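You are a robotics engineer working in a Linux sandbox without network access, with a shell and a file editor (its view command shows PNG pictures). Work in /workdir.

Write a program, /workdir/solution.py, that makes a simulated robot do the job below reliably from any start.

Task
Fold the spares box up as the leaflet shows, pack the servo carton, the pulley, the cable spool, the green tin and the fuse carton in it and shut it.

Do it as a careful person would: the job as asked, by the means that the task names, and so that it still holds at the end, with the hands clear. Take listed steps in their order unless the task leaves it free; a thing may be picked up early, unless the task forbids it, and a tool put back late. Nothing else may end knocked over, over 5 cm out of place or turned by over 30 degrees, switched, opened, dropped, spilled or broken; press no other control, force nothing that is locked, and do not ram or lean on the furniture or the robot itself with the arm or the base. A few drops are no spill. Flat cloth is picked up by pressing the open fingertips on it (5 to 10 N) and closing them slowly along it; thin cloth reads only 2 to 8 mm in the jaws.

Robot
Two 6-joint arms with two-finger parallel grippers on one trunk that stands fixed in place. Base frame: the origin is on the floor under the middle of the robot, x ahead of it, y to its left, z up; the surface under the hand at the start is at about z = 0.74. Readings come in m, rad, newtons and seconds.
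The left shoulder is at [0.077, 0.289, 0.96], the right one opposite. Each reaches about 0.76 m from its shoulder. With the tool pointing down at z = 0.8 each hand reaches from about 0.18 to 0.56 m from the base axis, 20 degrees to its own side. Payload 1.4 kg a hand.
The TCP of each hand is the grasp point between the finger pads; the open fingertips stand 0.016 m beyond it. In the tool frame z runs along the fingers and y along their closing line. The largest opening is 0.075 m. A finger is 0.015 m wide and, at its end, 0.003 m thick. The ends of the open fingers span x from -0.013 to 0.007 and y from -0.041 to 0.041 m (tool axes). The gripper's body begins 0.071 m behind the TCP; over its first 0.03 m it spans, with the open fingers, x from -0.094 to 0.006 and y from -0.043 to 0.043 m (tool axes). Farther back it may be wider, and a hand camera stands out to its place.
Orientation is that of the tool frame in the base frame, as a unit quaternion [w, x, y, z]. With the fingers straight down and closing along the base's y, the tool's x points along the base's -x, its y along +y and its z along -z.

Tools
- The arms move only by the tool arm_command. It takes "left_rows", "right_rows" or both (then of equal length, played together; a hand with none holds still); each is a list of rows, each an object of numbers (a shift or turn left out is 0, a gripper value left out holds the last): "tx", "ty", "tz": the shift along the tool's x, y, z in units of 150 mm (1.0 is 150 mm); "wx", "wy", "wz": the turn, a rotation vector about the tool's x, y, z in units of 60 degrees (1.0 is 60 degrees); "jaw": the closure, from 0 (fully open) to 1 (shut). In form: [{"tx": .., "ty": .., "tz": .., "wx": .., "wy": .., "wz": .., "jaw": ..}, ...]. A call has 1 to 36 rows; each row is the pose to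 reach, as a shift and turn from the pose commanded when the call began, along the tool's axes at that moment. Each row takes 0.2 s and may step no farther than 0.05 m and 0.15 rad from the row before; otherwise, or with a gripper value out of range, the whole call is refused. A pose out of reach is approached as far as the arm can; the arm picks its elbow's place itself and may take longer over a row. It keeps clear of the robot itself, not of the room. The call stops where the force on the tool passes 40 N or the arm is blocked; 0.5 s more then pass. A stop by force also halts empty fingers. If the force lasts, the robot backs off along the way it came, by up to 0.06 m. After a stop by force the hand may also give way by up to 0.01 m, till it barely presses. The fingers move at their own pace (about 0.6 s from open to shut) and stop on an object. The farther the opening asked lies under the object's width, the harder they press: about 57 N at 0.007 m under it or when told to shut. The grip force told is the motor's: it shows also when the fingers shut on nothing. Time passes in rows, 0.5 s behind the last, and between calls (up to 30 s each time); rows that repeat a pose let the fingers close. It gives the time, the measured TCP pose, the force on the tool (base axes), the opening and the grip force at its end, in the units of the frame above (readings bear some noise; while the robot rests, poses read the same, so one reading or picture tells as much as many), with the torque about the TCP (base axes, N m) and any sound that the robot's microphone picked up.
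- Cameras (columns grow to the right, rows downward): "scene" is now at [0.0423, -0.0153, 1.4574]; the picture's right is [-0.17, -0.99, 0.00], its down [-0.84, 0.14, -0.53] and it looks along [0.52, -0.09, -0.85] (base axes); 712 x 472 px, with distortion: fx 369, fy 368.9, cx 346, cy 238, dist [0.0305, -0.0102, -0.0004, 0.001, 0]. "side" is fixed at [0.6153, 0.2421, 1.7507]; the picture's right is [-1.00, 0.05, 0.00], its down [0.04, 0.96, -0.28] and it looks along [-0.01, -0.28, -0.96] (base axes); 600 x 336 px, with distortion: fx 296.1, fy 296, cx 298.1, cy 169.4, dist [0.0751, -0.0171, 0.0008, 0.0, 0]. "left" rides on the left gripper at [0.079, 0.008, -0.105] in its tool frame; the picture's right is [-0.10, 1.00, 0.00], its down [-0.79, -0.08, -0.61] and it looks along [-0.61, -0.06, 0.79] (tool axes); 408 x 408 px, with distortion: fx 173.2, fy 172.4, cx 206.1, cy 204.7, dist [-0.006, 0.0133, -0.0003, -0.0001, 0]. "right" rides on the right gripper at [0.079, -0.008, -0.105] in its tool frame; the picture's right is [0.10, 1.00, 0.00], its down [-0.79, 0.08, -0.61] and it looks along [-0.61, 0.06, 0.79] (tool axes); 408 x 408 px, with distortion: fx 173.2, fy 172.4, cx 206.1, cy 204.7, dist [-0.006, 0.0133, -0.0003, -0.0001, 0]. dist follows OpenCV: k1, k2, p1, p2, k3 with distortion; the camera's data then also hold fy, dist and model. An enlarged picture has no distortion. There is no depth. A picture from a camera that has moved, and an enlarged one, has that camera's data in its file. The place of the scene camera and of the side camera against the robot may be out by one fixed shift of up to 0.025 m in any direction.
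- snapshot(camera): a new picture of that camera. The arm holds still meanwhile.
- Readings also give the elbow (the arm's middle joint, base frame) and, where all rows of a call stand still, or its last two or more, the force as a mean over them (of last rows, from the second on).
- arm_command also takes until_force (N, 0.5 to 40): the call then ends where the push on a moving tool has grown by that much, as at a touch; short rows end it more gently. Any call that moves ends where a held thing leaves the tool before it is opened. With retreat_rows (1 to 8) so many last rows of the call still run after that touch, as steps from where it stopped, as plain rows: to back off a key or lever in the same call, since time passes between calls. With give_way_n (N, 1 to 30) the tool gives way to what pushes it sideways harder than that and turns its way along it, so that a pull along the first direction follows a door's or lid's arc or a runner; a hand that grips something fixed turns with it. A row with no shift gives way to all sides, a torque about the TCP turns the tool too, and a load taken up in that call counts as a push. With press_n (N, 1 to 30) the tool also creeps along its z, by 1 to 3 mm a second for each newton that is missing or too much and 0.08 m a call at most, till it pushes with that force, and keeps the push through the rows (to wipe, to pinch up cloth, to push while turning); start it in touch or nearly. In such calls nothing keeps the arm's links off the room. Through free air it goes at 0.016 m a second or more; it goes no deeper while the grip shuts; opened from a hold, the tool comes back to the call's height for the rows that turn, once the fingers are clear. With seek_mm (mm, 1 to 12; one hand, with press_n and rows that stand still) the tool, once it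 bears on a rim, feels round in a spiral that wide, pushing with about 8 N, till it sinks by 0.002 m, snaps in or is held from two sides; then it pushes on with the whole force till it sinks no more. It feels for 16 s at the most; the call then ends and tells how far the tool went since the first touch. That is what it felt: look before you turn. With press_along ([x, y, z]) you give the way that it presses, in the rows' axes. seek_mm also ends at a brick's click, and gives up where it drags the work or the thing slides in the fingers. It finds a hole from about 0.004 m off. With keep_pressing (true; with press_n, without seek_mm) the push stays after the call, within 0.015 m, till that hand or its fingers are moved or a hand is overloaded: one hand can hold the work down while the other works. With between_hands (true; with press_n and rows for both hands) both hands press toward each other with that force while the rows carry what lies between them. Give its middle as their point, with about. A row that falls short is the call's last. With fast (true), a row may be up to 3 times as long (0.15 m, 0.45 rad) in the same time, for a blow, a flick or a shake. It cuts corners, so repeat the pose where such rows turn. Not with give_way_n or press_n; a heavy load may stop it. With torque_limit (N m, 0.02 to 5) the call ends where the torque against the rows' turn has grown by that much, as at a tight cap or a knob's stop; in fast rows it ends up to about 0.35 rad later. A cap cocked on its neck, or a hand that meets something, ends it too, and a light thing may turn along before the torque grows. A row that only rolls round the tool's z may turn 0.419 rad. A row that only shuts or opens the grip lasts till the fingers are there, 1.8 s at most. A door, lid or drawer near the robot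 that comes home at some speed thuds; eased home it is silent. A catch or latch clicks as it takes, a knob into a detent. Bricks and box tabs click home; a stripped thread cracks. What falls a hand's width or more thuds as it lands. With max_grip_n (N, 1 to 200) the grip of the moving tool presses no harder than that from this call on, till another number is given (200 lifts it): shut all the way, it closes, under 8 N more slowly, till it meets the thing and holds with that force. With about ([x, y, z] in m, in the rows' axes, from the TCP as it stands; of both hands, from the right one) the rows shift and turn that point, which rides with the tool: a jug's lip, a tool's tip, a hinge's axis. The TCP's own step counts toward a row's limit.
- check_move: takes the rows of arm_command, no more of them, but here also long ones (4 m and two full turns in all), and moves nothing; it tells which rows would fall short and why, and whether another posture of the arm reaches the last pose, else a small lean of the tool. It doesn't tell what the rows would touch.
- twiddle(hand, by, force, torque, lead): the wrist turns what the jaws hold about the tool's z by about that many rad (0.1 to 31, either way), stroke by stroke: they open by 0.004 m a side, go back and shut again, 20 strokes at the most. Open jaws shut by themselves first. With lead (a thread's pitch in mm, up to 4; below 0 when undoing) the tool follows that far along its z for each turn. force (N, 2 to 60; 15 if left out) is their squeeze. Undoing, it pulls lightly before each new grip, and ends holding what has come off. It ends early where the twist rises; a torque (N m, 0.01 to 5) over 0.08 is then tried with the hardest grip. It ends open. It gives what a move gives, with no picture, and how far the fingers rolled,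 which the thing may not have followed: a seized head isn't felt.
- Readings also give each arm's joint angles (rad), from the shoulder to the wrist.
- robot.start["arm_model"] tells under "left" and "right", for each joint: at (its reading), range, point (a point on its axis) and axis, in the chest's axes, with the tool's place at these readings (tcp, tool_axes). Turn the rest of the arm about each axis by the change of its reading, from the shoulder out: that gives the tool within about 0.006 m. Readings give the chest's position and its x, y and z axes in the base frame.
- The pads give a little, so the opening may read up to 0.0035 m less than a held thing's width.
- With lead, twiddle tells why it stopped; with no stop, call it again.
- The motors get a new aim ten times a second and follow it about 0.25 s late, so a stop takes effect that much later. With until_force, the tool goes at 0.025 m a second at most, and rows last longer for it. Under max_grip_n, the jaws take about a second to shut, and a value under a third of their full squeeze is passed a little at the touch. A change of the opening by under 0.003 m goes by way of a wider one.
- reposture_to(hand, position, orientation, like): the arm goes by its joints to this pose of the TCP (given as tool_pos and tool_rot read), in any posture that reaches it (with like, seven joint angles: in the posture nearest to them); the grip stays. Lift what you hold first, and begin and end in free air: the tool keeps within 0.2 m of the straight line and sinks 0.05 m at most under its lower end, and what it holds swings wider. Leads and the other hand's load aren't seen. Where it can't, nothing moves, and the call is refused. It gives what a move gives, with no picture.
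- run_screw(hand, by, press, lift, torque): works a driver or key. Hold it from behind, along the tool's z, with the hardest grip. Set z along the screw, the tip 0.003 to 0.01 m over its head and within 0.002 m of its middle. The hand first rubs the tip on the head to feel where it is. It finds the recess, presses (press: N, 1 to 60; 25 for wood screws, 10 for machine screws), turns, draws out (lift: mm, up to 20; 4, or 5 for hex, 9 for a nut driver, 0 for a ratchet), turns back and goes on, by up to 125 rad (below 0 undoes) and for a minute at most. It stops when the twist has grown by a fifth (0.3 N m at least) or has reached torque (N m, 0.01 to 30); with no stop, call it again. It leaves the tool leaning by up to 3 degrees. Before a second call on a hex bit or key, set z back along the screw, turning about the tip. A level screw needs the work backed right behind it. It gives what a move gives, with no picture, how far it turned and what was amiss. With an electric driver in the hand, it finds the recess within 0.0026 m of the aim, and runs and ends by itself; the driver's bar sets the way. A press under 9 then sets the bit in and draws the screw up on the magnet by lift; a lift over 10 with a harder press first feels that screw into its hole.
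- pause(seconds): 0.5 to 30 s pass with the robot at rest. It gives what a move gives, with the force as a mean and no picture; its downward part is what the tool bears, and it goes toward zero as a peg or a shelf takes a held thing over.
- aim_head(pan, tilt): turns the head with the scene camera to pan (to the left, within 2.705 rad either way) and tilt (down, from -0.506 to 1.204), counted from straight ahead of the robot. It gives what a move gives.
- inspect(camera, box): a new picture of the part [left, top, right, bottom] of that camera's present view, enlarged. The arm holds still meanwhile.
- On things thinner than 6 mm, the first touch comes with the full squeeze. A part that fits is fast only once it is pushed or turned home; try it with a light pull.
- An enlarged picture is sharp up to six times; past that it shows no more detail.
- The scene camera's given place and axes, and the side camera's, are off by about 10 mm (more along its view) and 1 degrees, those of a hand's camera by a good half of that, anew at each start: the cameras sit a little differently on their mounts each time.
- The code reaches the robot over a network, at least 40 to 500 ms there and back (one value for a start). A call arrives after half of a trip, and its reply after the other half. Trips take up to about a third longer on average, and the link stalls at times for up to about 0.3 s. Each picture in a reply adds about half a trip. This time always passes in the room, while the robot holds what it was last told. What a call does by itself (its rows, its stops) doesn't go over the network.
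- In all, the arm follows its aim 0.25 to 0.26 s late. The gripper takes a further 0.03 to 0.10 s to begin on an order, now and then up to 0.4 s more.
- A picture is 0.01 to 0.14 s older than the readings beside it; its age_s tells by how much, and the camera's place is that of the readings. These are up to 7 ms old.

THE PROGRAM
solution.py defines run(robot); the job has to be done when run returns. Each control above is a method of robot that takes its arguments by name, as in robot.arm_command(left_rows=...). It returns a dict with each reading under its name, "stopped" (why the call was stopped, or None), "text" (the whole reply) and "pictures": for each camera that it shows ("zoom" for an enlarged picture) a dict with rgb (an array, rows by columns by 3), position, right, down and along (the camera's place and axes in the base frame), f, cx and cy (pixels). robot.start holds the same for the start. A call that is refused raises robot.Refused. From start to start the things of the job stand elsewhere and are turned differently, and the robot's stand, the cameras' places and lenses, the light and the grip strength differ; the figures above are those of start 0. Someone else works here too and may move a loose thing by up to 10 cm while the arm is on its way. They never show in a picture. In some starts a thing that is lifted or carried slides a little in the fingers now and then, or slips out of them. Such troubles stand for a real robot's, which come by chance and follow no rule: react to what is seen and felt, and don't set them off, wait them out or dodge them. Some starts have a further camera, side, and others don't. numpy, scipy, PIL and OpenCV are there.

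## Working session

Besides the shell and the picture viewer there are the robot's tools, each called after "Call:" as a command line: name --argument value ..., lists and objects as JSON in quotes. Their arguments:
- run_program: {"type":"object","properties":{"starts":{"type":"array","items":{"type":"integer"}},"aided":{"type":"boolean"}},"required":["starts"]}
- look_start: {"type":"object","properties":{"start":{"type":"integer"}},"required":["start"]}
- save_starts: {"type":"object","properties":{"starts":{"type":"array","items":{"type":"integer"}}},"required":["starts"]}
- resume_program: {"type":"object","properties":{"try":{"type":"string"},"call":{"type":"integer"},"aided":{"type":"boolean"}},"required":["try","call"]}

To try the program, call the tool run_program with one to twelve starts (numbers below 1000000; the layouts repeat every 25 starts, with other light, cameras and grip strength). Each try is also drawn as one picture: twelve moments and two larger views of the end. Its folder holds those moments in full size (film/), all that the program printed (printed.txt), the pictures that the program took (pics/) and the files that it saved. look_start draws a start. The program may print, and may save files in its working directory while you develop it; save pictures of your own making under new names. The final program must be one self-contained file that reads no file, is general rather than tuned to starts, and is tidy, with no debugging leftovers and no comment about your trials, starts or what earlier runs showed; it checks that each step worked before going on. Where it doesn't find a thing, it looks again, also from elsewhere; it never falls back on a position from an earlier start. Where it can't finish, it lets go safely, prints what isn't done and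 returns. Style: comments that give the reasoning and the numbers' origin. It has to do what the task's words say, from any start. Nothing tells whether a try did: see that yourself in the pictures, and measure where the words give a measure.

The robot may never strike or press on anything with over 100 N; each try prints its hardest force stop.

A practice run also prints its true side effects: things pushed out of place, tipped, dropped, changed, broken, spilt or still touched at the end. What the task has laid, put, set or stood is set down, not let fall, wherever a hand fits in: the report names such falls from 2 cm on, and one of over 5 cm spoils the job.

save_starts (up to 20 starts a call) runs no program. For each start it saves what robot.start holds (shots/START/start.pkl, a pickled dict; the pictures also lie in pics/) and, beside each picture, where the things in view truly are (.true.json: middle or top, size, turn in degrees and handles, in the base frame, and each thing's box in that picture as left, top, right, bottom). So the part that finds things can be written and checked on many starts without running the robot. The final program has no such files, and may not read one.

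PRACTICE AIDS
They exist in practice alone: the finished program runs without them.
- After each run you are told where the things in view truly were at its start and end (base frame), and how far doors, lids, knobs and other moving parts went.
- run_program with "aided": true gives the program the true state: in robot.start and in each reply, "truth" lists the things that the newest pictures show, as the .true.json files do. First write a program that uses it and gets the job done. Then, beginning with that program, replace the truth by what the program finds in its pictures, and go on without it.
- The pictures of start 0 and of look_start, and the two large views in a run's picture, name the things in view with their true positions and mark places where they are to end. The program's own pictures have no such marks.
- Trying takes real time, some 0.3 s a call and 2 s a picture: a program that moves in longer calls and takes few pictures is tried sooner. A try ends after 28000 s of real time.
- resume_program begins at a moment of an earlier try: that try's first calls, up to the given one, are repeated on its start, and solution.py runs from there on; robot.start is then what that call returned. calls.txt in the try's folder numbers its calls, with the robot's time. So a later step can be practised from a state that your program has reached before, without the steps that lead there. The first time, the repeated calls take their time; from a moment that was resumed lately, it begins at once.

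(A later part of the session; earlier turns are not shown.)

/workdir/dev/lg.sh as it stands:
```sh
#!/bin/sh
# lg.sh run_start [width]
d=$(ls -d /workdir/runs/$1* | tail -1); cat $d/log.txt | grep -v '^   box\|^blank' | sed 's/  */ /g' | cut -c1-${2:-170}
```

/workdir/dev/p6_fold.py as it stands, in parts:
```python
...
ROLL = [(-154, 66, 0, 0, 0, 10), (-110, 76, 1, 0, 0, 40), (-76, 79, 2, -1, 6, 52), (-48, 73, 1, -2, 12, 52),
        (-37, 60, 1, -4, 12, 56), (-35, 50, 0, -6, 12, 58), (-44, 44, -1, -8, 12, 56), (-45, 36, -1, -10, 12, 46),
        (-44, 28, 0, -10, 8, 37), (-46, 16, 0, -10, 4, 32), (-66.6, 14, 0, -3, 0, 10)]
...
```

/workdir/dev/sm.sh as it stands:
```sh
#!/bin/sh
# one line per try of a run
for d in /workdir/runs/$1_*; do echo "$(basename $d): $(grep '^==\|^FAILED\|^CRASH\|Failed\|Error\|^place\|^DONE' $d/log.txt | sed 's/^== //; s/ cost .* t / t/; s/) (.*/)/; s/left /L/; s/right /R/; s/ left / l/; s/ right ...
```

Call:
run_program --starts '[16,2,6,9]' --aided true

```text
start 16: the program ran to its end; ended at 828 s after 289 calls; force stops 1, the hardest at 40 N; side effects: none; picture: runs/054_start16/film.png
truly, at the start (base frame, m): spares box middle [0.343, 0.111, 0.741], turned -84.0 degrees; servo carton middle [0.406, 0.399, 0.757], turned 139.0 degrees; spares box inside top [0.345, 0.112, 0.743], turned -84.0 degrees; pulley middle [0.334, 0.469, 0.756], turned 139.0 degrees; cable spool middle [0.473, 0.474, 0.756], turned 139.0 degrees; green tin middle [0.412, 0.559, 0.756], turned 139.0 degrees; fuse carton middle [0.526, 0.551, 0.755], turned 139.0 degrees; spares box right front ear middle [0.257, -0.033, 0.741], turned to -0.0 degrees (shut 90.0, open 0.0); spares box front wall middle [0.244, 0.1,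 0.741], turned to -0.0 degrees (shut 90.0, open 0.0); spares box wall top middle [0.219, 0.098, 0.741], turned to -0.0 degrees (shut 90.0, open 0.0); spares box inner wall middle [0.193, 0.095, 0.741], turned to -0.0 degrees (shut 90.0, open 0.0); spares box right side middle [0.358, -0.022, 0.741], turned to 0.0 degrees (shut 90.0, open 0.0); spares tray middle [0.432, 0.503, 0.746], turned 139.0 degrees; spares box left side middle [0.328, 0.245, 0.741], turned to 0.0 degrees (shut 90.0, open 0.0); spares box right back ear middle [0.456, -0.011, 0.741], turned to 0.0 degrees (shut 90.0, open 0.0); spares box back wall middle [0.442, 0.122, 0.741], turned to -0.0 degrees (shut 90.0, open 0.0)
truly, at the end (base frame, m): spares box middle [0.321, 0.049, 0.742], turned 164.0 degrees; servo carton middle [0.406, 0.399, 0.757], turned 139.0 degrees; spares box inside top [0.32, 0.047, 0.743], turned 164.0 degrees; pulley middle [0.334, 0.469, 0.756], turned 139.0 degrees; cable spool middle [0.473, 0.474, 0.756], turned 139.0 degrees; green tin middle [0.412, 0.559, 0.756], turned 139.0 degrees; fuse carton middle [0.526, 0.551, 0.755], turned 139.0 degrees; spares box right front ear middle [0.259, 0.149, 0.768], turned to 77.0 degrees (shut 90.0, open 0.0); spares box inner wall middle [0.347, 0.142, 0.784], turned to 62.3 degrees (shut 90.0, open 0.0); spares box wall top middle [0.352, 0.16, 0.769], turned to 53.0 degrees (shut 90.0, open 0.0); spares box front wall middle [0.347, 0.141, 0.753], turned to 31.8 degrees (shut 90.0, open 0.0); spares box right side middle [0.21, 0.08, 0.764], turned to 81.9 degrees (shut 90.0, open 0.0); spares box left front ear middle [0.428, 0.102, 0.768], turned to 75.1 degrees (shut 90.0, open 0.0); spares box right back ear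 middle [0.215, 0.002, 0.767], turned to 89.5 degrees (shut 90.0, open 0.0); spares box lid flap middle [0.244, -0.224, 0.742], turned to 0.4 degrees (shut 90.0, open 0.0); teal t-shirt middle [0.439, -0.674, 0.77]
truly, parts that move: spares box right front ear turns from 90 (shut) to 0 (open) degrees: -0 at the start, -5.6 to 136 on the way, 77 at the end; spares box front wall turns from 90 (shut) to 0 (open) degrees: -0 at the start, -0.2 to 93.2 on the way, 31.8 at the end; spares box wall top turns from 90 (shut) to 0 (open) degrees: -0 at the start, -0 to 98.2 on the way, 53 at the end; spares box inner wall turns from 90 (shut) to 0 (open) degrees: -0 at the start, -1 to 108.7 on the way, 62.3 at the end; spares box right side turns from 90 (shut) to 0 (open) degrees: 0 at the start, 0 to 137.1 on the way, 81.9 at the end; spares box left side turns from 90 (shut) to 0 (open) degrees: 0 at the start, 0 to 134.3 on the way, 80.2 at the end; spares box right back ear turns from 90 (shut) to 0 (open) degrees: 0 at the start, -5.6 to 155.7 on the way, 89.5 at the end; spares box back wall turns from 90 (shut) to 0 (open) degrees: -0 at the start, -0.6 to 0.2 on the way, -0 at the end

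start 2: the program ran to its end; ended at 323 s after 153 calls; force stops 0; side effects: none; picture: runs/054_start2/film.png
truly, at the start (base frame, m): spares box middle [0.268, -0.213, 0.741], turned -135.0 degrees; servo carton middle [0.491, 0.028, 0.757], turned 37.0 degrees; spares box inside top [0.27, -0.215, 0.743], turned -135.0 degrees; pulley middle [0.574, 0.085, 0.756], turned 37.0 degrees; cable spool middle [0.55, -0.053, 0.756], turned 37.0 degrees; green tin middle [0.646, -0.011, 0.756], turned 37.0 degrees; fuse carton middle [0.614, -0.121, 0.755], turned 37.0 degrees; spares box back wall middle [0.338, -0.284, 0.741], turned to -0.0 degrees (shut 90.0, open 0.0); spares box left side middle [0.364, -0.119, 0.741], turned to 0.0 degrees (shut 90.0, open 0.0); spares box left back ear middle [0.433, -0.19, 0.741], turned to 0.0 degrees (shut 90.0, open 0.0); spares box front wall middle [0.199, -0.143, 0.741], turned to -0.0 degrees (shut 90.0, open 0.0); spares box lid middle [0.404, -0.351, 0.741], turned to 0.0 degrees (shut 90.0, open 0.0); spares box left front ear middle [0.292, -0.047, 0.741], turned to -0.0 degrees (shut 90.0, open 0.0); spares box left lid wing middle [0.495, -0.266, 0.741], turned to 0.0 degrees (shut 90.0, open 0.0); spares box wall top middle [0.18, -0.124, 0.741], turned to -0.0 degrees (shut 90.0, open 0.0); spares box right side middle [0.173, -0.308, 0.741], turned to 0.0 degrees (shut 90.0, open 0.0)
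truly, at the end (base frame, m): spares box middle [0.207, -0.3, 0.742], turned -122.0 degrees; servo carton middle [0.491, 0.028, 0.757], turned 37.0 degrees; spares box inside top [0.209, -0.301, 0.743], turned -122.0 degrees; pulley middle [0.574, 0.085, 0.756], turned 37.0 degrees; cable spool middle [0.55, -0.053, 0.756], turned 37.0 degrees; green tin middle [0.646, -0.011, 0.756], turned 37.0 degrees; fuse carton middle [0.614, -0.121, 0.755], turned 37.0 degrees; spares box right back ear middle [0.22, -0.465, 0.742], turned to 0.2 degrees (shut 90.0, open 0.0); spares box right side middle [0.136, -0.413, 0.742], turned to 0.1 degrees (shut 90.0, open 0.0); spares box back wall middle [0.292, -0.352, 0.742], turned to -0.0 degrees (shut 90.0, open 0.0); spares box right lid wing middle [0.308, -0.509, 0.742], turned to 0.0 degrees (shut 90.0, open 0.0); spares box lid middle [0.371, -0.402, 0.742], turned to 0.0 degrees (shut 90.0, open 0.0); spares box front wall middle [0.123, -0.247, 0.741], turned to 0.0 degrees (shut 90.0, open 0.0); spares box wall top middle [0.101, -0.233, 0.742], turned to 0.0 degrees (shut 90.0, open 0.0); spares box left back ear middle [0.362, -0.239, 0.744], turned to 0.1 degrees (shut 90.0, open 0.0); spares box left side middle [0.279, -0.186, 0.744], turned to 6.1 degrees (shut 90.0, open 0.0)
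truly, parts that move: spares box back wall turns from 90 (shut) to 0 (open) degrees: -0 at the start, -0 to 0.1 on the way, -0 at the end; spares box left side turns from 90 (shut) to 0 (open) degrees: 0 at the start, 0 to 24.8 on the way, 6.1 at the end; spares box left back ear turns from 90 (shut) to 0 (open) degrees: 0 at the start, 0 to 0.1 on the way, 0.1 at the end; spares box front wall turns from 90 (shut) to 0 (open) degrees: -0 at the start, -0 to 0.1 on the way, 0 at the end; spares box lid turns from 90 (shut) to 0 (open) degrees: 0 at the start, -0.1 to 0 on the way, 0 at the end; spares box left front ear turns from 90 (shut) to 0 (open) degrees: -0 at the start, -0 to -0 on the way, 0 at the end; spares box left lid wing turns from 90 (shut) to 0 (open) degrees: 0 at the start, 0 to 0.1 on the way, 0.1 at the end; spares box wall top turns from 90 (shut) to 0 (open) degrees: -0 at the start, -0 to -0 on the way, 0 at the end

start 6: the program ran to its end; ended at 192 s after 76 calls; force stops 0; side effects: none; picture: runs/054_start6/film.png
truly, at the start (base frame, m): spares box middle [0.256, -0.249, 0.741], turned -142.0 degrees; servo carton middle [0.597, -0.156, 0.757], turned 130.0 degrees; spares box inside top [0.257, -0.25, 0.743], turned -142.0 degrees; pulley middle [0.537, -0.076, 0.756], turned 130.0 degrees; cable spool middle [0.676, -0.093, 0.756], turned 130.0 degrees; green tin middle [0.63, 0.001, 0.756], turned 130.0 degrees; fuse carton middle [0.741, -0.026, 0.755], turned 130.0 degrees; spares box back wall middle [0.317, -0.327, 0.741], turned to -0.0 degrees (shut 90.0, open 0.0); spares box left side middle [0.362, -0.166, 0.741], turned to 0.0 degrees (shut 90.0, open 0.0); spares box left front ear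 middle [0.299, -0.086, 0.741], turned to -0.0 degrees (shut 90.0, open 0.0); spares box left back ear middle [0.422, -0.244, 0.741], turned to 0.0 degrees (shut 90.0, open 0.0); spares box front wall middle [0.195, -0.17, 0.741], turned to -0.0 degrees (shut 90.0, open 0.0); spares box wall top middle [0.179, -0.15, 0.741], turned to -0.0 degrees (shut 90.0, open 0.0); spares box lid middle [0.375, -0.401, 0.741], turned to 0.0 degrees (shut 90.0, open 0.0); spares box right side middle [0.15, -0.331, 0.741], turned to 0.0 degrees (shut 90.0, open 0.0); spares box right back ear middle [0.211, -0.409, 0.741], turned to 0.0 degrees (shut 90.0, open 0.0)
truly, at the end (base frame, m): spares box middle [0.184, -0.342, 0.741], turned -129.0 degrees; servo carton middle [0.597, -0.156, 0.757], turned 130.0 degrees; spares box inside top [0.185, -0.343, 0.743], turned -129.0 degrees; pulley middle [0.537, -0.076, 0.756], turned 130.0 degrees; cable spool middle [0.676, -0.093, 0.756], turned 130.0 degrees; green tin middle [0.63, 0.001, 0.756], turned 130.0 degrees; fuse carton middle [0.741, -0.026, 0.755], turned 130.0 degrees; spares box right back ear middle [0.177, -0.508, 0.742], turned to 0.2 degrees (shut 90.0, open 0.0); spares box right side middle [0.099, -0.446, 0.742], turned to 0.0 degrees (shut 90.0, open 0.0); spares box back wall middle [0.261, -0.404, 0.742], turned to 0.0 degrees (shut 90.0, open 0.0); spares box right lid wing middle [0.259, -0.562, 0.742], turned to 0.0 degrees (shut 90.0, open 0.0); spares box lid middle [0.334, -0.463, 0.742], turned to -0.0 degrees (shut 90.0, open 0.0); spares box front wall middle [0.106, -0.28, 0.742], turned to 0.1 degrees (shut 90.0, open 0.0); spares box wall top middle [0.086, -0.263, 0.742], turned to 0.0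 degrees (shut 90.0, open 0.0); spares box left back ear middle [0.344, -0.299, 0.744], turned to 0.1 degrees (shut 90.0, open 0.0); spares box left side middle [0.268, -0.237, 0.744], turned to 5.2 degrees (shut 90.0, open 0.0)
truly, parts that move: spares box back wall turns from 90 (shut) to 0 (open) degrees: -0 at the start, -0 to 0.1 on the way, 0 at the end; spares box left side turns from 90 (shut) to 0 (open) degrees: 0 at the start, 0 to 23.6 on the way, 5.2 at the end; spares box left front ear turns from 90 (shut) to 0 (open) degrees: -0 at the start, -0 to 0.1 on the way, 0.1 at the end; spares box left back ear turns from 90 (shut) to 0 (open) degrees: 0 at the start, 0 to 0.1 on the way, 0.1 at the end; spares box front wall turns from 90 (shut) to 0 (open) degrees: -0 at the start, -0 to 0.1 on the way, 0.1 at the end; spares box wall top turns from 90 (shut) to 0 (open) degrees: -0 at the start, -0 to -0 on the way, 0 at the end; spares box lid turns from 90 (shut) to 0 (open) degrees: 0 at the start, -0.1 to 0 on the way, -0 at the end; spares box right side turns from 90 (shut) to 0 (open) degrees: 0 at the start, 0 to 0 on the way, 0 at the end

start 9: the program ran to its end; ended at 190 s after 87 calls; force stops 1, the hardest at 40 N; side effects: none; picture: runs/054_start9/film.png
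truly, at the start (base frame, m): spares box middle [0.461, -0.186, 0.741], turned -117.0 degrees; servo carton middle [0.34, 0.213, 0.757], turned 73.0 degrees; spares box inside top [0.462, -0.187, 0.743], turned -117.0 degrees; pulley middle [0.374, 0.306, 0.756], turned 73.0 degrees; cable spool middle [0.434, 0.181, 0.756], turned 73.0 degrees; green tin middle [0.489, 0.27, 0.756], turned 73.0 degrees; fuse carton middle [0.526, 0.162, 0.755], turned 73.0 degrees; spares box inner wall middle [0.326, -0.119, 0.741], turned to 0.0 degrees (shut 90.0, open 0.0); spares tray middle [0.445, 0.23, 0.746], turned 73.0 degrees; spares box wall top middle [0.349, -0.13, 0.741], turned to -0.0 degrees (shut 90.0, open 0.0); spares box front wall middle [0.372, -0.141, 0.741], turned to -0.0 degrees (shut 90.0, open 0.0); spares box left front ear middle [0.429, -0.02, 0.741], turned to -0.0 degrees (shut 90.0, open 0.0); spares box right front ear middle [0.31, -0.26, 0.741], turned to -0.0 degrees (shut 90.0, open 0.0); spares box left side middle [0.521, -0.066, 0.741], turned to 0.0 degrees (shut 90.0, open 0.0); spares box right side middle [0.401, -0.306, 0.741], turned to 0.0 degrees (shut 90.0, open 0.0); spares box back wall middle [0.549, -0.23, 0.741], turned to -0.0 degrees (shut 90.0, open 0.0)
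truly, at the end (base frame, m): spares box middle [0.458, -0.188, 0.741], turned -117.0 degrees; servo carton middle [0.34, 0.213, 0.757], turned 73.0 degrees; spares box inside top [0.46, -0.188, 0.743], turned -117.0 degrees; pulley middle [0.374, 0.306, 0.756], turned 73.0 degrees; cable spool middle [0.434, 0.181, 0.756], turned 73.0 degrees; green tin middle [0.489, 0.27, 0.756], turned 73.0 degrees; fuse carton middle [0.526, 0.162, 0.755], turned 73.0 degrees; spares box left side middle [0.518, -0.068, 0.742], turned to 0.1 degrees (shut 90.0, open 0.0); spares box left front ear middle [0.427, -0.022, 0.742], turned to 0.2 degrees (shut 90.0, open 0.0); spares box left back ear middle [0.606, -0.112, 0.742], turned to 0.3 degrees (shut 90.0, open 0.0); spares box front wall middle [0.37, -0.143, 0.742], turned to 0.1 degrees (shut 90.0, open 0.0); spares box back wall middle [0.547, -0.232, 0.741], turned to 0.0 degrees (shut 90.0, open 0.0); spares box wall top middle [0.346, -0.132, 0.742], turned to -0.0 degrees (shut 90.0, open 0.0); spares box inner wall middle [0.324, -0.12, 0.742], turned to -0.0 degrees (shut 90.0, open 0.0); spares box left lid wing middle [0.689, -0.164, 0.742], turned to 0.0 degrees (shut 90.0, open 0.0); spares box right side middle [0.407, -0.291, 0.764], turned to 80.2 degrees (shut 90.0, open 0.0)
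truly, parts that move: spares box inner wall turns from 90 (shut) to 0 (open) degrees: 0 at the start, 0 to 0 on the way, -0 at the end; spares box wall top turns from 90 (shut) to 0 (open) degrees: -0 at the start, -0 to -0 on the way, -0 at the end; spares box front wall turns from 90 (shut) to 0 (open) degrees: -0 at the start, -0 to 0.1 on the way, 0.1 at the end; spares box left front ear turns from 90 (shut) to 0 (open) degrees: -0 at the start, -0 to 0.2 on the way, 0.2 at the end; spares box right front ear turns from 90 (shut) to 0 (open) degrees: -0 at the start, -1.4 to -0 on the way, -1.3 at the end; spares box left side turns from 90 (shut) to 0 (open) degrees: 0 at the start, 0 to 0.1 on the way, 0.1 at the end; spares box right side turns from 90 (shut) to 0 (open) degrees: 0 at the start, 0 to 135 on the way, 80.2 at the end; spares box back wall turns from 90 (shut) to 0 (open) degrees: -0 at the start, -0 to 0.1 on the way, 0 at the end
```

```bash
cd /workdir/dev; ./sm.sh 054; ./lg.sh 054_start9 | grep -v ' fit' | tail -12;  ./lg.sh 054_start6 | tail -24; ./lg.sh 054_start16 | tail -32
```

```text
054_start16: Rside L19 t91|Lside l18 t178|Lback ear l19 t282|Rback ear r17 t341|FAILED the Rback ear jammed |Rback ear r16 t402|place (360 100 160)|Rfront ear L21 t509|Lfront ear l20 t550|top L16 t587|front L22 t641|FAILED the Rhand could not take hold of the box |front L17 t669|tabs L20 t732|FAILED the tabs did not click home |FAILED the box cannot be found |FAILED the box cannot be found |FAILED the box cannot be found |FAILED the box cannot be found |CRASH Traceback (most recent call last):|    raise Failed('the box cannot be found')|<run_path>.Failed: the box cannot be found|
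054_start2: FAILED no hand can get at the Lside box (268 -213 741 -135 0)|Lside R11 t125|FAILED the Lside would not fold |FAILED no hand can get at the Lside |FAILED no hand can get at the Lside |FAILED no hand can get at the Lside |FAILED no hand can get at the Lside |CRASH Traceback (most recent call last):|    raise Failed(f'no hand can get at the {name}')|<run_path>.Failed: no hand can get at the Lside|
054_start6: Lside R17 t94|FAILED the box does not look as it should ls=6 box (202 -307 742 -133 |FAILED no hand can get at the Lside box (184 -342 741 -129 0)|FAILED no hand can get at the Lside |FAILED no hand can get at the Lside |FAILED no hand can get at the Lside |FAILED no hand can get at the Lside |CRASH Traceback (most recent call last):|    raise Failed(f'no hand can get at the {name}')|<run_path>.Failed: no hand can get at the Lside|
054_start9: Rside r21 t86|Lside R21 t186|FAILED the Rarm cannot reach [525. -66. 762.] |FAILED the Rarm cannot reach [520. -70. 848.] |FAILED the Rarm cannot reach [520. -70. 848.] |FAILED the Rarm cannot reach [520. -70. 848.] |FAILED the Rarm cannot reach [520. -70. 848.] |FAILED the Rarm cannot reach [520. -70. 848.] |CRASH un|    raise Failed(f'the {self.hand} arm cannot reach {np.round(key.T[:3|<run_path>.Failed: the Rarm cannot reach [520. -70. 848.]|
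 File "solution.py", line 1777, in work
 self.clear()
 File "solution.py", line 1683, in clear
 self.rig.move(hand, key, key, key, key.raised(min(80, 120 - height)), step=12, hold=1)
 File "solution.py", line 668, in move
 return self.play({hand: keys}, **options)
 File "solution.py", line 636, in play
 ends = {h: (rows[h][-1][0], self[h].order(key)) for h, key in goals.items()}
 File "solution.py", line 593, in order
 raise Failed(f'the {self.hand} arm cannot reach {np.round(key.T[:3, 3])}')
<run_path>.Failed: the right arm cannot reach [520. -70. 848.]

 !! 55 right hand out of reach, approached as far as the arm can: row 8 (row 8: the arm would meet the robot's body; short by 0.012 m and 0.035 rad)
 fit right 615 0.95 dz0.2 ls5(1)
FAILED no hand can get at the left side box (184 -342 741 -129 0)
 fit right 598 0.94 dz-0.0 ls5(1)
FAILED no hand can get at the left side 
 fit right 594 0.95 dz0.1 ls5(1)
FAILED no hand can get at the left side 
 fit right 593 0.94 dz0.1 ls5(1)
FAILED no hand can get at the left side 
 fit right 592 0.94 dz0.1 ls5(1)
FAILED no hand can get at the left side 
CRASH Traceback (most recent call last):
 File "solution.py", line 2111, in run
 try: f(robot)
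 File "solution.py", line 2123, in run
 chain_from(j,0)
 File "solution.py", line 2118, in chain_from
 j.work(ph,*PHASES[k+1:k+3]);keep(f'ph{k}',j)
 File "solution.py", line 1780, in work
 name, choice = self.next_move(todo, later)
 File "solution.py", line 1767, in next_move
 raise Failed(f'no hand can get at the {name}')
<run_path>.Failed: no hand can get at the left side

247 pinched at(5 -72 5) lag(-5 -1 9) w8.3 F(0 0 -1) rs=89 
250 left at(3 -72 78) lag(-3 -1 6) w29.4 F(0 0 -0) iw=61 wt=51 fw=51 lfe=82 rfe=82 rs=83 
saved ph3 after call 250
== tabs left 20 cost 0.0 None t 732
 fit left 583 0.84 dz-7.3
258 pressed at(38 -89 11) lag(-38 16 36) w0.0 F(0 -0 0) fw=32 rfe=77 lfe=75 ls=80 box (321 49 742 164 0) 
FAILED the tabs did not click home 
 fit left 217 0.5 dz-0.5
 fit left 231 0.53 dz-0.6
FAILED the box cannot be found 
 fit left 195 0.47 dz-0.6
 fit left 213 0.49 dz-0.6
FAILED the box cannot be found 
 fit left 203 0.48 dz-0.6
 fit left 220 0.5 dz-0.7
FAILED the box cannot be found 
 fit left 202 0.48 dz-0.6
 fit left 216 0.5 dz-0.8
FAILED the box cannot be found 
CRASH Traceback (most recent call last):
 File "solution.py", line 2111, in run
 try: f(robot)
 File "solution.py", line 2123, in run
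 chain_from(j,0)
 File "solution.py", line 2118, in chain_from
 j.work(ph,*PHASES[k+1:k+3]);keep(f'ph{k}',j)
 File "solution.py", line 1778, in work
 self.relocate()
 File "solution.py", line 1641, in relocate
 raise Failed('the box cannot be found')
<run_path>.Failed: the box cannot be found
```

```bash
cd /workdir/dev; ./lg.sh 054_start6 130 | sed -n '4,30p'; echo; ./lg.sh 054_start9 130 | grep -A8 '== left side'; ./lg.sh 054_start16 140 | grep -A28 '== front left 17'
```

```text
 fit right 366 0.99 dz-0.1 ls-0(1)
 rest 0 box (256 -249 741 -142 0)
 !! 51 right hand out of reach, approached as far as the arm can: row 6 (row 6: the arm would meet the robot's body; short by 0.01
51 stroke 67 at(-119 -2 11) lag(0 0 0) w60.9 F(-5 -1 22) ls=24 box (258 -247 741 -142 0) 
 fit right 43 0.09 dz0.7
FAILED the box does not look as it should ls=6 box (202 -307 742 -133 0)
 !! 55 right hand out of reach, approached as far as the arm can: row 8 (row 8: the arm would meet the robot's body; short by 0.01
 fit right 615 0.95 dz0.2 ls5(1)
FAILED no hand can get at the left side box (184 -342 741 -129 0)
 fit right 598 0.94 dz-0.0 ls5(1)
FAILED no hand can get at the left side 
 fit right 594 0.95 dz0.1 ls5(1)
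FAILED no hand can get at the left side 
 fit right 593 0.94 dz0.1 ls5(1)
FAILED no hand can get at the left side 
 fit right 592 0.94 dz0.1 ls5(1)
FAILED no hand can get at the left side 
CRASH Traceback (most recent call last):
 File "solution.py", line 2111, in run
 try: f(robot)
 File "solution.py", line 2123, in run
 chain_from(j,0)
 File "solution.py", line 2118, in chain_from
 j.work(ph,*PHASES[k+1:k+3]);keep(f'ph{k}',j)
 File "solution.py", line 1780, in work
 name, choice = self.next_move(todo, later)
 File "solution.py", line 1767, in next_move

== left side right 21 cost 4.0 None t 186
 fit right 659 1.0 dz-0.8 rs74(1) ls1(1)
 rest 1 
FAILED the right arm cannot reach [525. -66. 762.] 
FAILED the right arm cannot reach [520. -70. 848.] 
FAILED the right arm cannot reach [520. -70. 848.] 
FAILED the right arm cannot reach [520. -70. 848.] 
FAILED the right arm cannot reach [520. -70. 848.] 
FAILED the right arm cannot reach [520. -70. 848.] 
== front left 17 cost 0.0 (2.6, 0) t 669
 fit right 339 0.9 dz-1.2 ls75(1) lfe78(3) t24(4) i-1(5)
227 holds at(4 42 3) lag(-4 -7 3) w0.2 F(2 4 23) box (339 66 741 161 0) 
 fit left 366 0.99 dz0.5 ls77(1) lbe88(1) t22(3) i-1(4)
232 lift at(0 -60 72) lag(-0 3 -2) w29.9 F(2 -2 2) iw=9 wt=52 fw=66 lfe=82 
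 fit left 275 1.0 dz0.3 rs74(5) ls76(1) lbe89(2) t32(8) i0(9) f33(2)
235 lifted at(-0 -160 95) lag(-0 2 1) w9.4 F(1 -1 1) iw=1 wt=27 fw=36 lfe=78 
238 key 1 at(1 -133 76) lag(-1 2 0) w39.4 F(0 -3 3) iw=5 wt=40 fw=44 
239 key 2 at(1 -105 77) lag(-1 1 -1) w51.8 F(1 -2 2) wt=42 fw=67 lfe=82 rfe=83 
240 key 3 at(1 -79 68) lag(-1 4 -1) w51.9 F(-0 -1 3) wt=45 fw=87 lfe=96 rfe=95 
241 key 4 at(1 -68 57) lag(-1 3 -3) w56.9 F(1 -3 6) wt=54 iw=11 fw=93 lfe=108 rfe=108 rs=79 
242 key 5 at(1 -68 50) lag(-1 3 -6) w57.8 F(0 -2 8) wt=63 iw=14 lfe=110 rfe=110 rs=82 
243 key 6 at(1 -72 34) lag(-1 -1 4) w56.5 F(0 1 6) wt=94 fw=90 lfe=96 rfe=96 rs=91 
244 key 7 at(1 -71 28) lag(-1 2 3) w46.5 F(-1 1 7) wt=98 iw=25 lfe=90 rfe=90 
245 down at(4 -62 4) lag(-4 -2 11) w32.2 F(-1 2 4) iw=50 
246 closed at(5 -71 5) lag(-5 -2 9) w10.6 F(1 -0 -1) iw=108 wt=70 
247 pinched at(5 -72 5) lag(-5 -1 9) w8.3 F(0 0 -1) rs=89 
250 left at(3 -72 78) lag(-3 -1 6) w29.4 F(0 0 -0) iw=61 wt=51 fw=51 lfe=82 rfe=82 rs=83 
saved ph3 after call 250
== tabs left 20 cost 0.0 None t 732
 fit left 583 0.84 dz-7.3
258 pressed at(38 -89 11) lag(-38 16 36) w0.0 F(0 -0 0) fw=32 rfe=77 lfe=75 ls=80 box (321 49 742 164 0) 
FAILED the tabs did not click home 
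 fit left 217 0.5 dz-0.5
 fit left 231 0.53 dz-0.6
FAILED the box cannot be found 
 fit left 195 0.47 dz-0.6
 fit left 213 0.49 dz-0.6
FAILED the box cannot be found 
```

```bash
cd /workdir/runs/054_start6; sed -n '49,56p' calls.txt | cut -c1-260; grep '!!' log.txt | cut -c1-220; grep '!!' ../054_start2/log.txt | cut -c1-220 | head -5; ls pics | tail -20 | tr '\n' ' '
```

```text
49 109.8 s arm_command
50 113.9 s arm_command
51 116.4 s arm_command
52 117.8 s arm_command
53 119.5 s arm_command
54 119.8 s snapshot
55 123.2 s arm_command
56 129.2 s arm_command
   !! 51 right hand out of reach, approached as far as the arm can: row 6 (row 6: the arm would meet the robot's body; short by 0.013 m and 0.035 rad)
   !! 55 right hand out of reach, approached as far as the arm can: row 8 (row 8: the arm would meet the robot's body; short by 0.012 m and 0.035 rad)
   !! 54 right hand out of reach, approached as far as the arm can: row 6 (row 6: the arm would meet the robot's body; short by 0.009 m and 0.017 rad)
   !! 58 right hand out of reach, approached as far as the arm can: row 3 (row 3: the arm would meet the robot's body; short by 0.011 m and 0.017 rad)
   !! 59 right hand out of reach, approached as far as the arm can: row 12 (row 12: the arm would meet the robot's body; short by 0.009 m and 0.035 rad)
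   !! 60 right hand out of reach, approached as far as the arm can: row 1 (row 1: the arm would meet the robot's body; short by 0.012 m and 0.035 rad)
   !! 64 right hand out of reach, approached as far as the arm can: row 3 (row 3: the arm would meet the robot's body; short by 0.014 m and 0.017 rad)
072_scene.json 072_scene.png 074_right.json 074_right.png 077_scene.json 077_scene.png 079_right.json 079_right.png 082_scene.json 082_scene.png 084_right.json 084_right.png 087_scene.json 087_scene.png 089_right.json 089_right.png 092_scene.json 092_scene.png 094_right.json 094_right.png 
```

View /workdir/runs/054_start6/film.png

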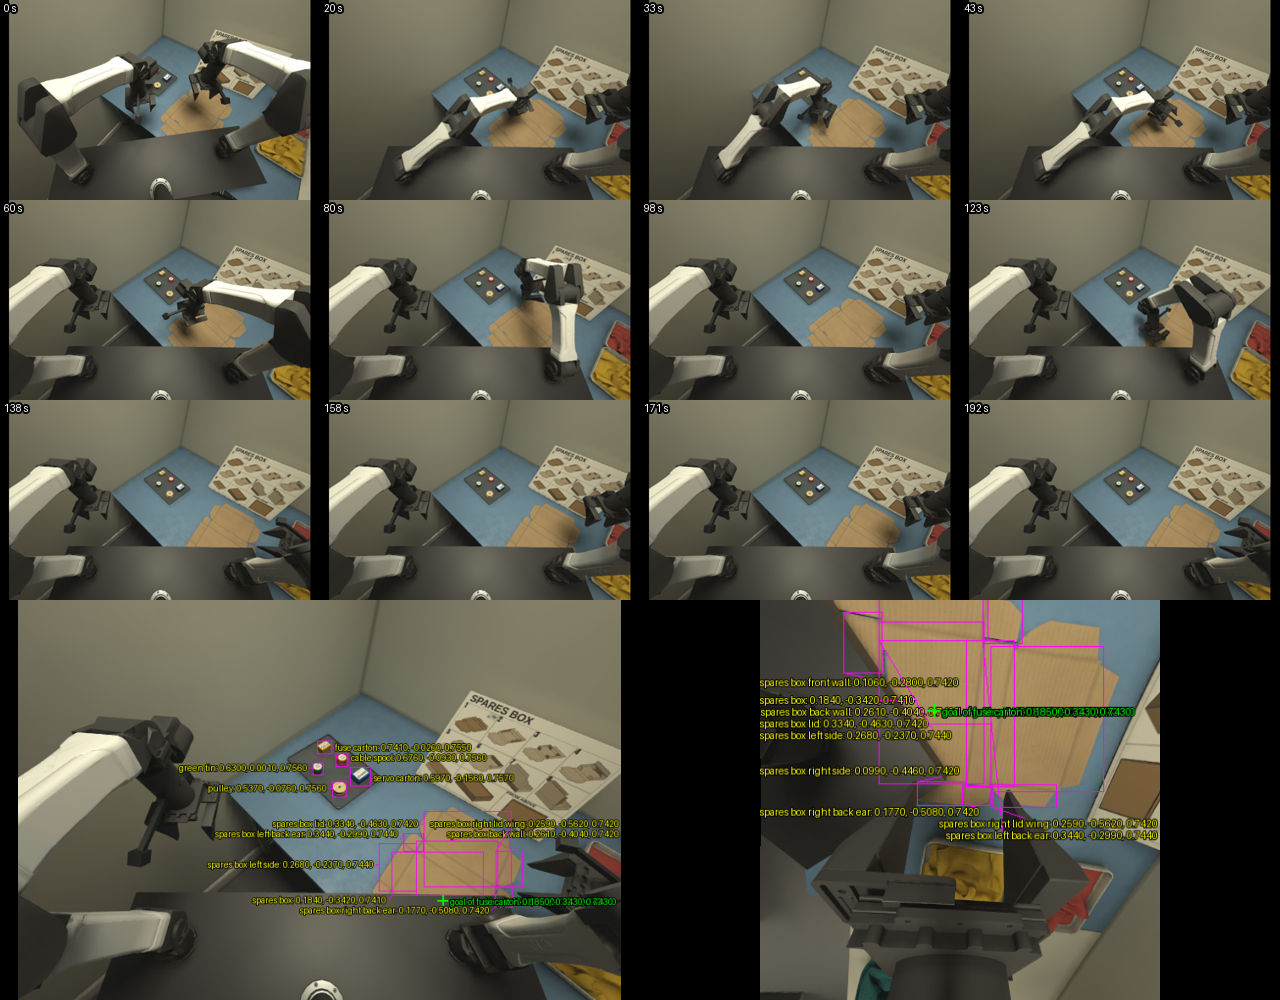

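```bash
cd /workdir; ls dev; wc -l dev/p*.py dev/d0.py dev/e*.py; cat dev/mk.sh
```

```text
a.png
b.png
base.py
cal1.py
cal2.py
cal3.py
cal4.pkl
cal4.py
cal5.py
d0.py
dbg.py
e1.py
e2.py
e3.py
e4.py
exp1.py
exp2.py
geo.py
kin.py
lg.sh
lib.py
lib_old.py
m0.png
m18.png
m9.png
mk.sh
mm.py
mont.py
o1
o2
old
p1_geom.py
p2_box.py
p3_rig.py
p4_cal.py
p4_room.py
p5_plan.py
p6_fold.py
p7_job.py
rect.png
rect.py
s3.py
s5.py
sim2.py
sim4.py
sm.sh
summ.py
t1.py
t10.py
t11.py
t12.py
t13.py
t14.py
t15.py
t16.py
t2.py
t3.py
t4.py
t5.py
t6.py
t7.py
t8.py
t9.py
t_ik.py
top.py
vis0.py
   240 dev/p1_geom.py
   260 dev/p2_box.py
   191 dev/p3_rig.py
   150 dev/p4_cal.py
   133 dev/p4_room.py
   317 dev/p5_plan.py
   254 dev/p6_fold.py
   481 dev/p7_job.py
    52 dev/d0.py
    14 dev/e1.py
     9 dev/e2.py
    36 dev/e3.py
    42 dev/e4.py
    36 dev/exp1.py
    28 dev/exp2.py
  2243 total
#!/bin/sh
cd /workdir/dev; cat p1_geom.py p2_box.py p3_rig.py p4_room.py p5_plan.py p4_cal.py p6_fold.py p7_job.py d0.py "$@" > ../solution.py; python3 -m py_compile ../solution.py
```

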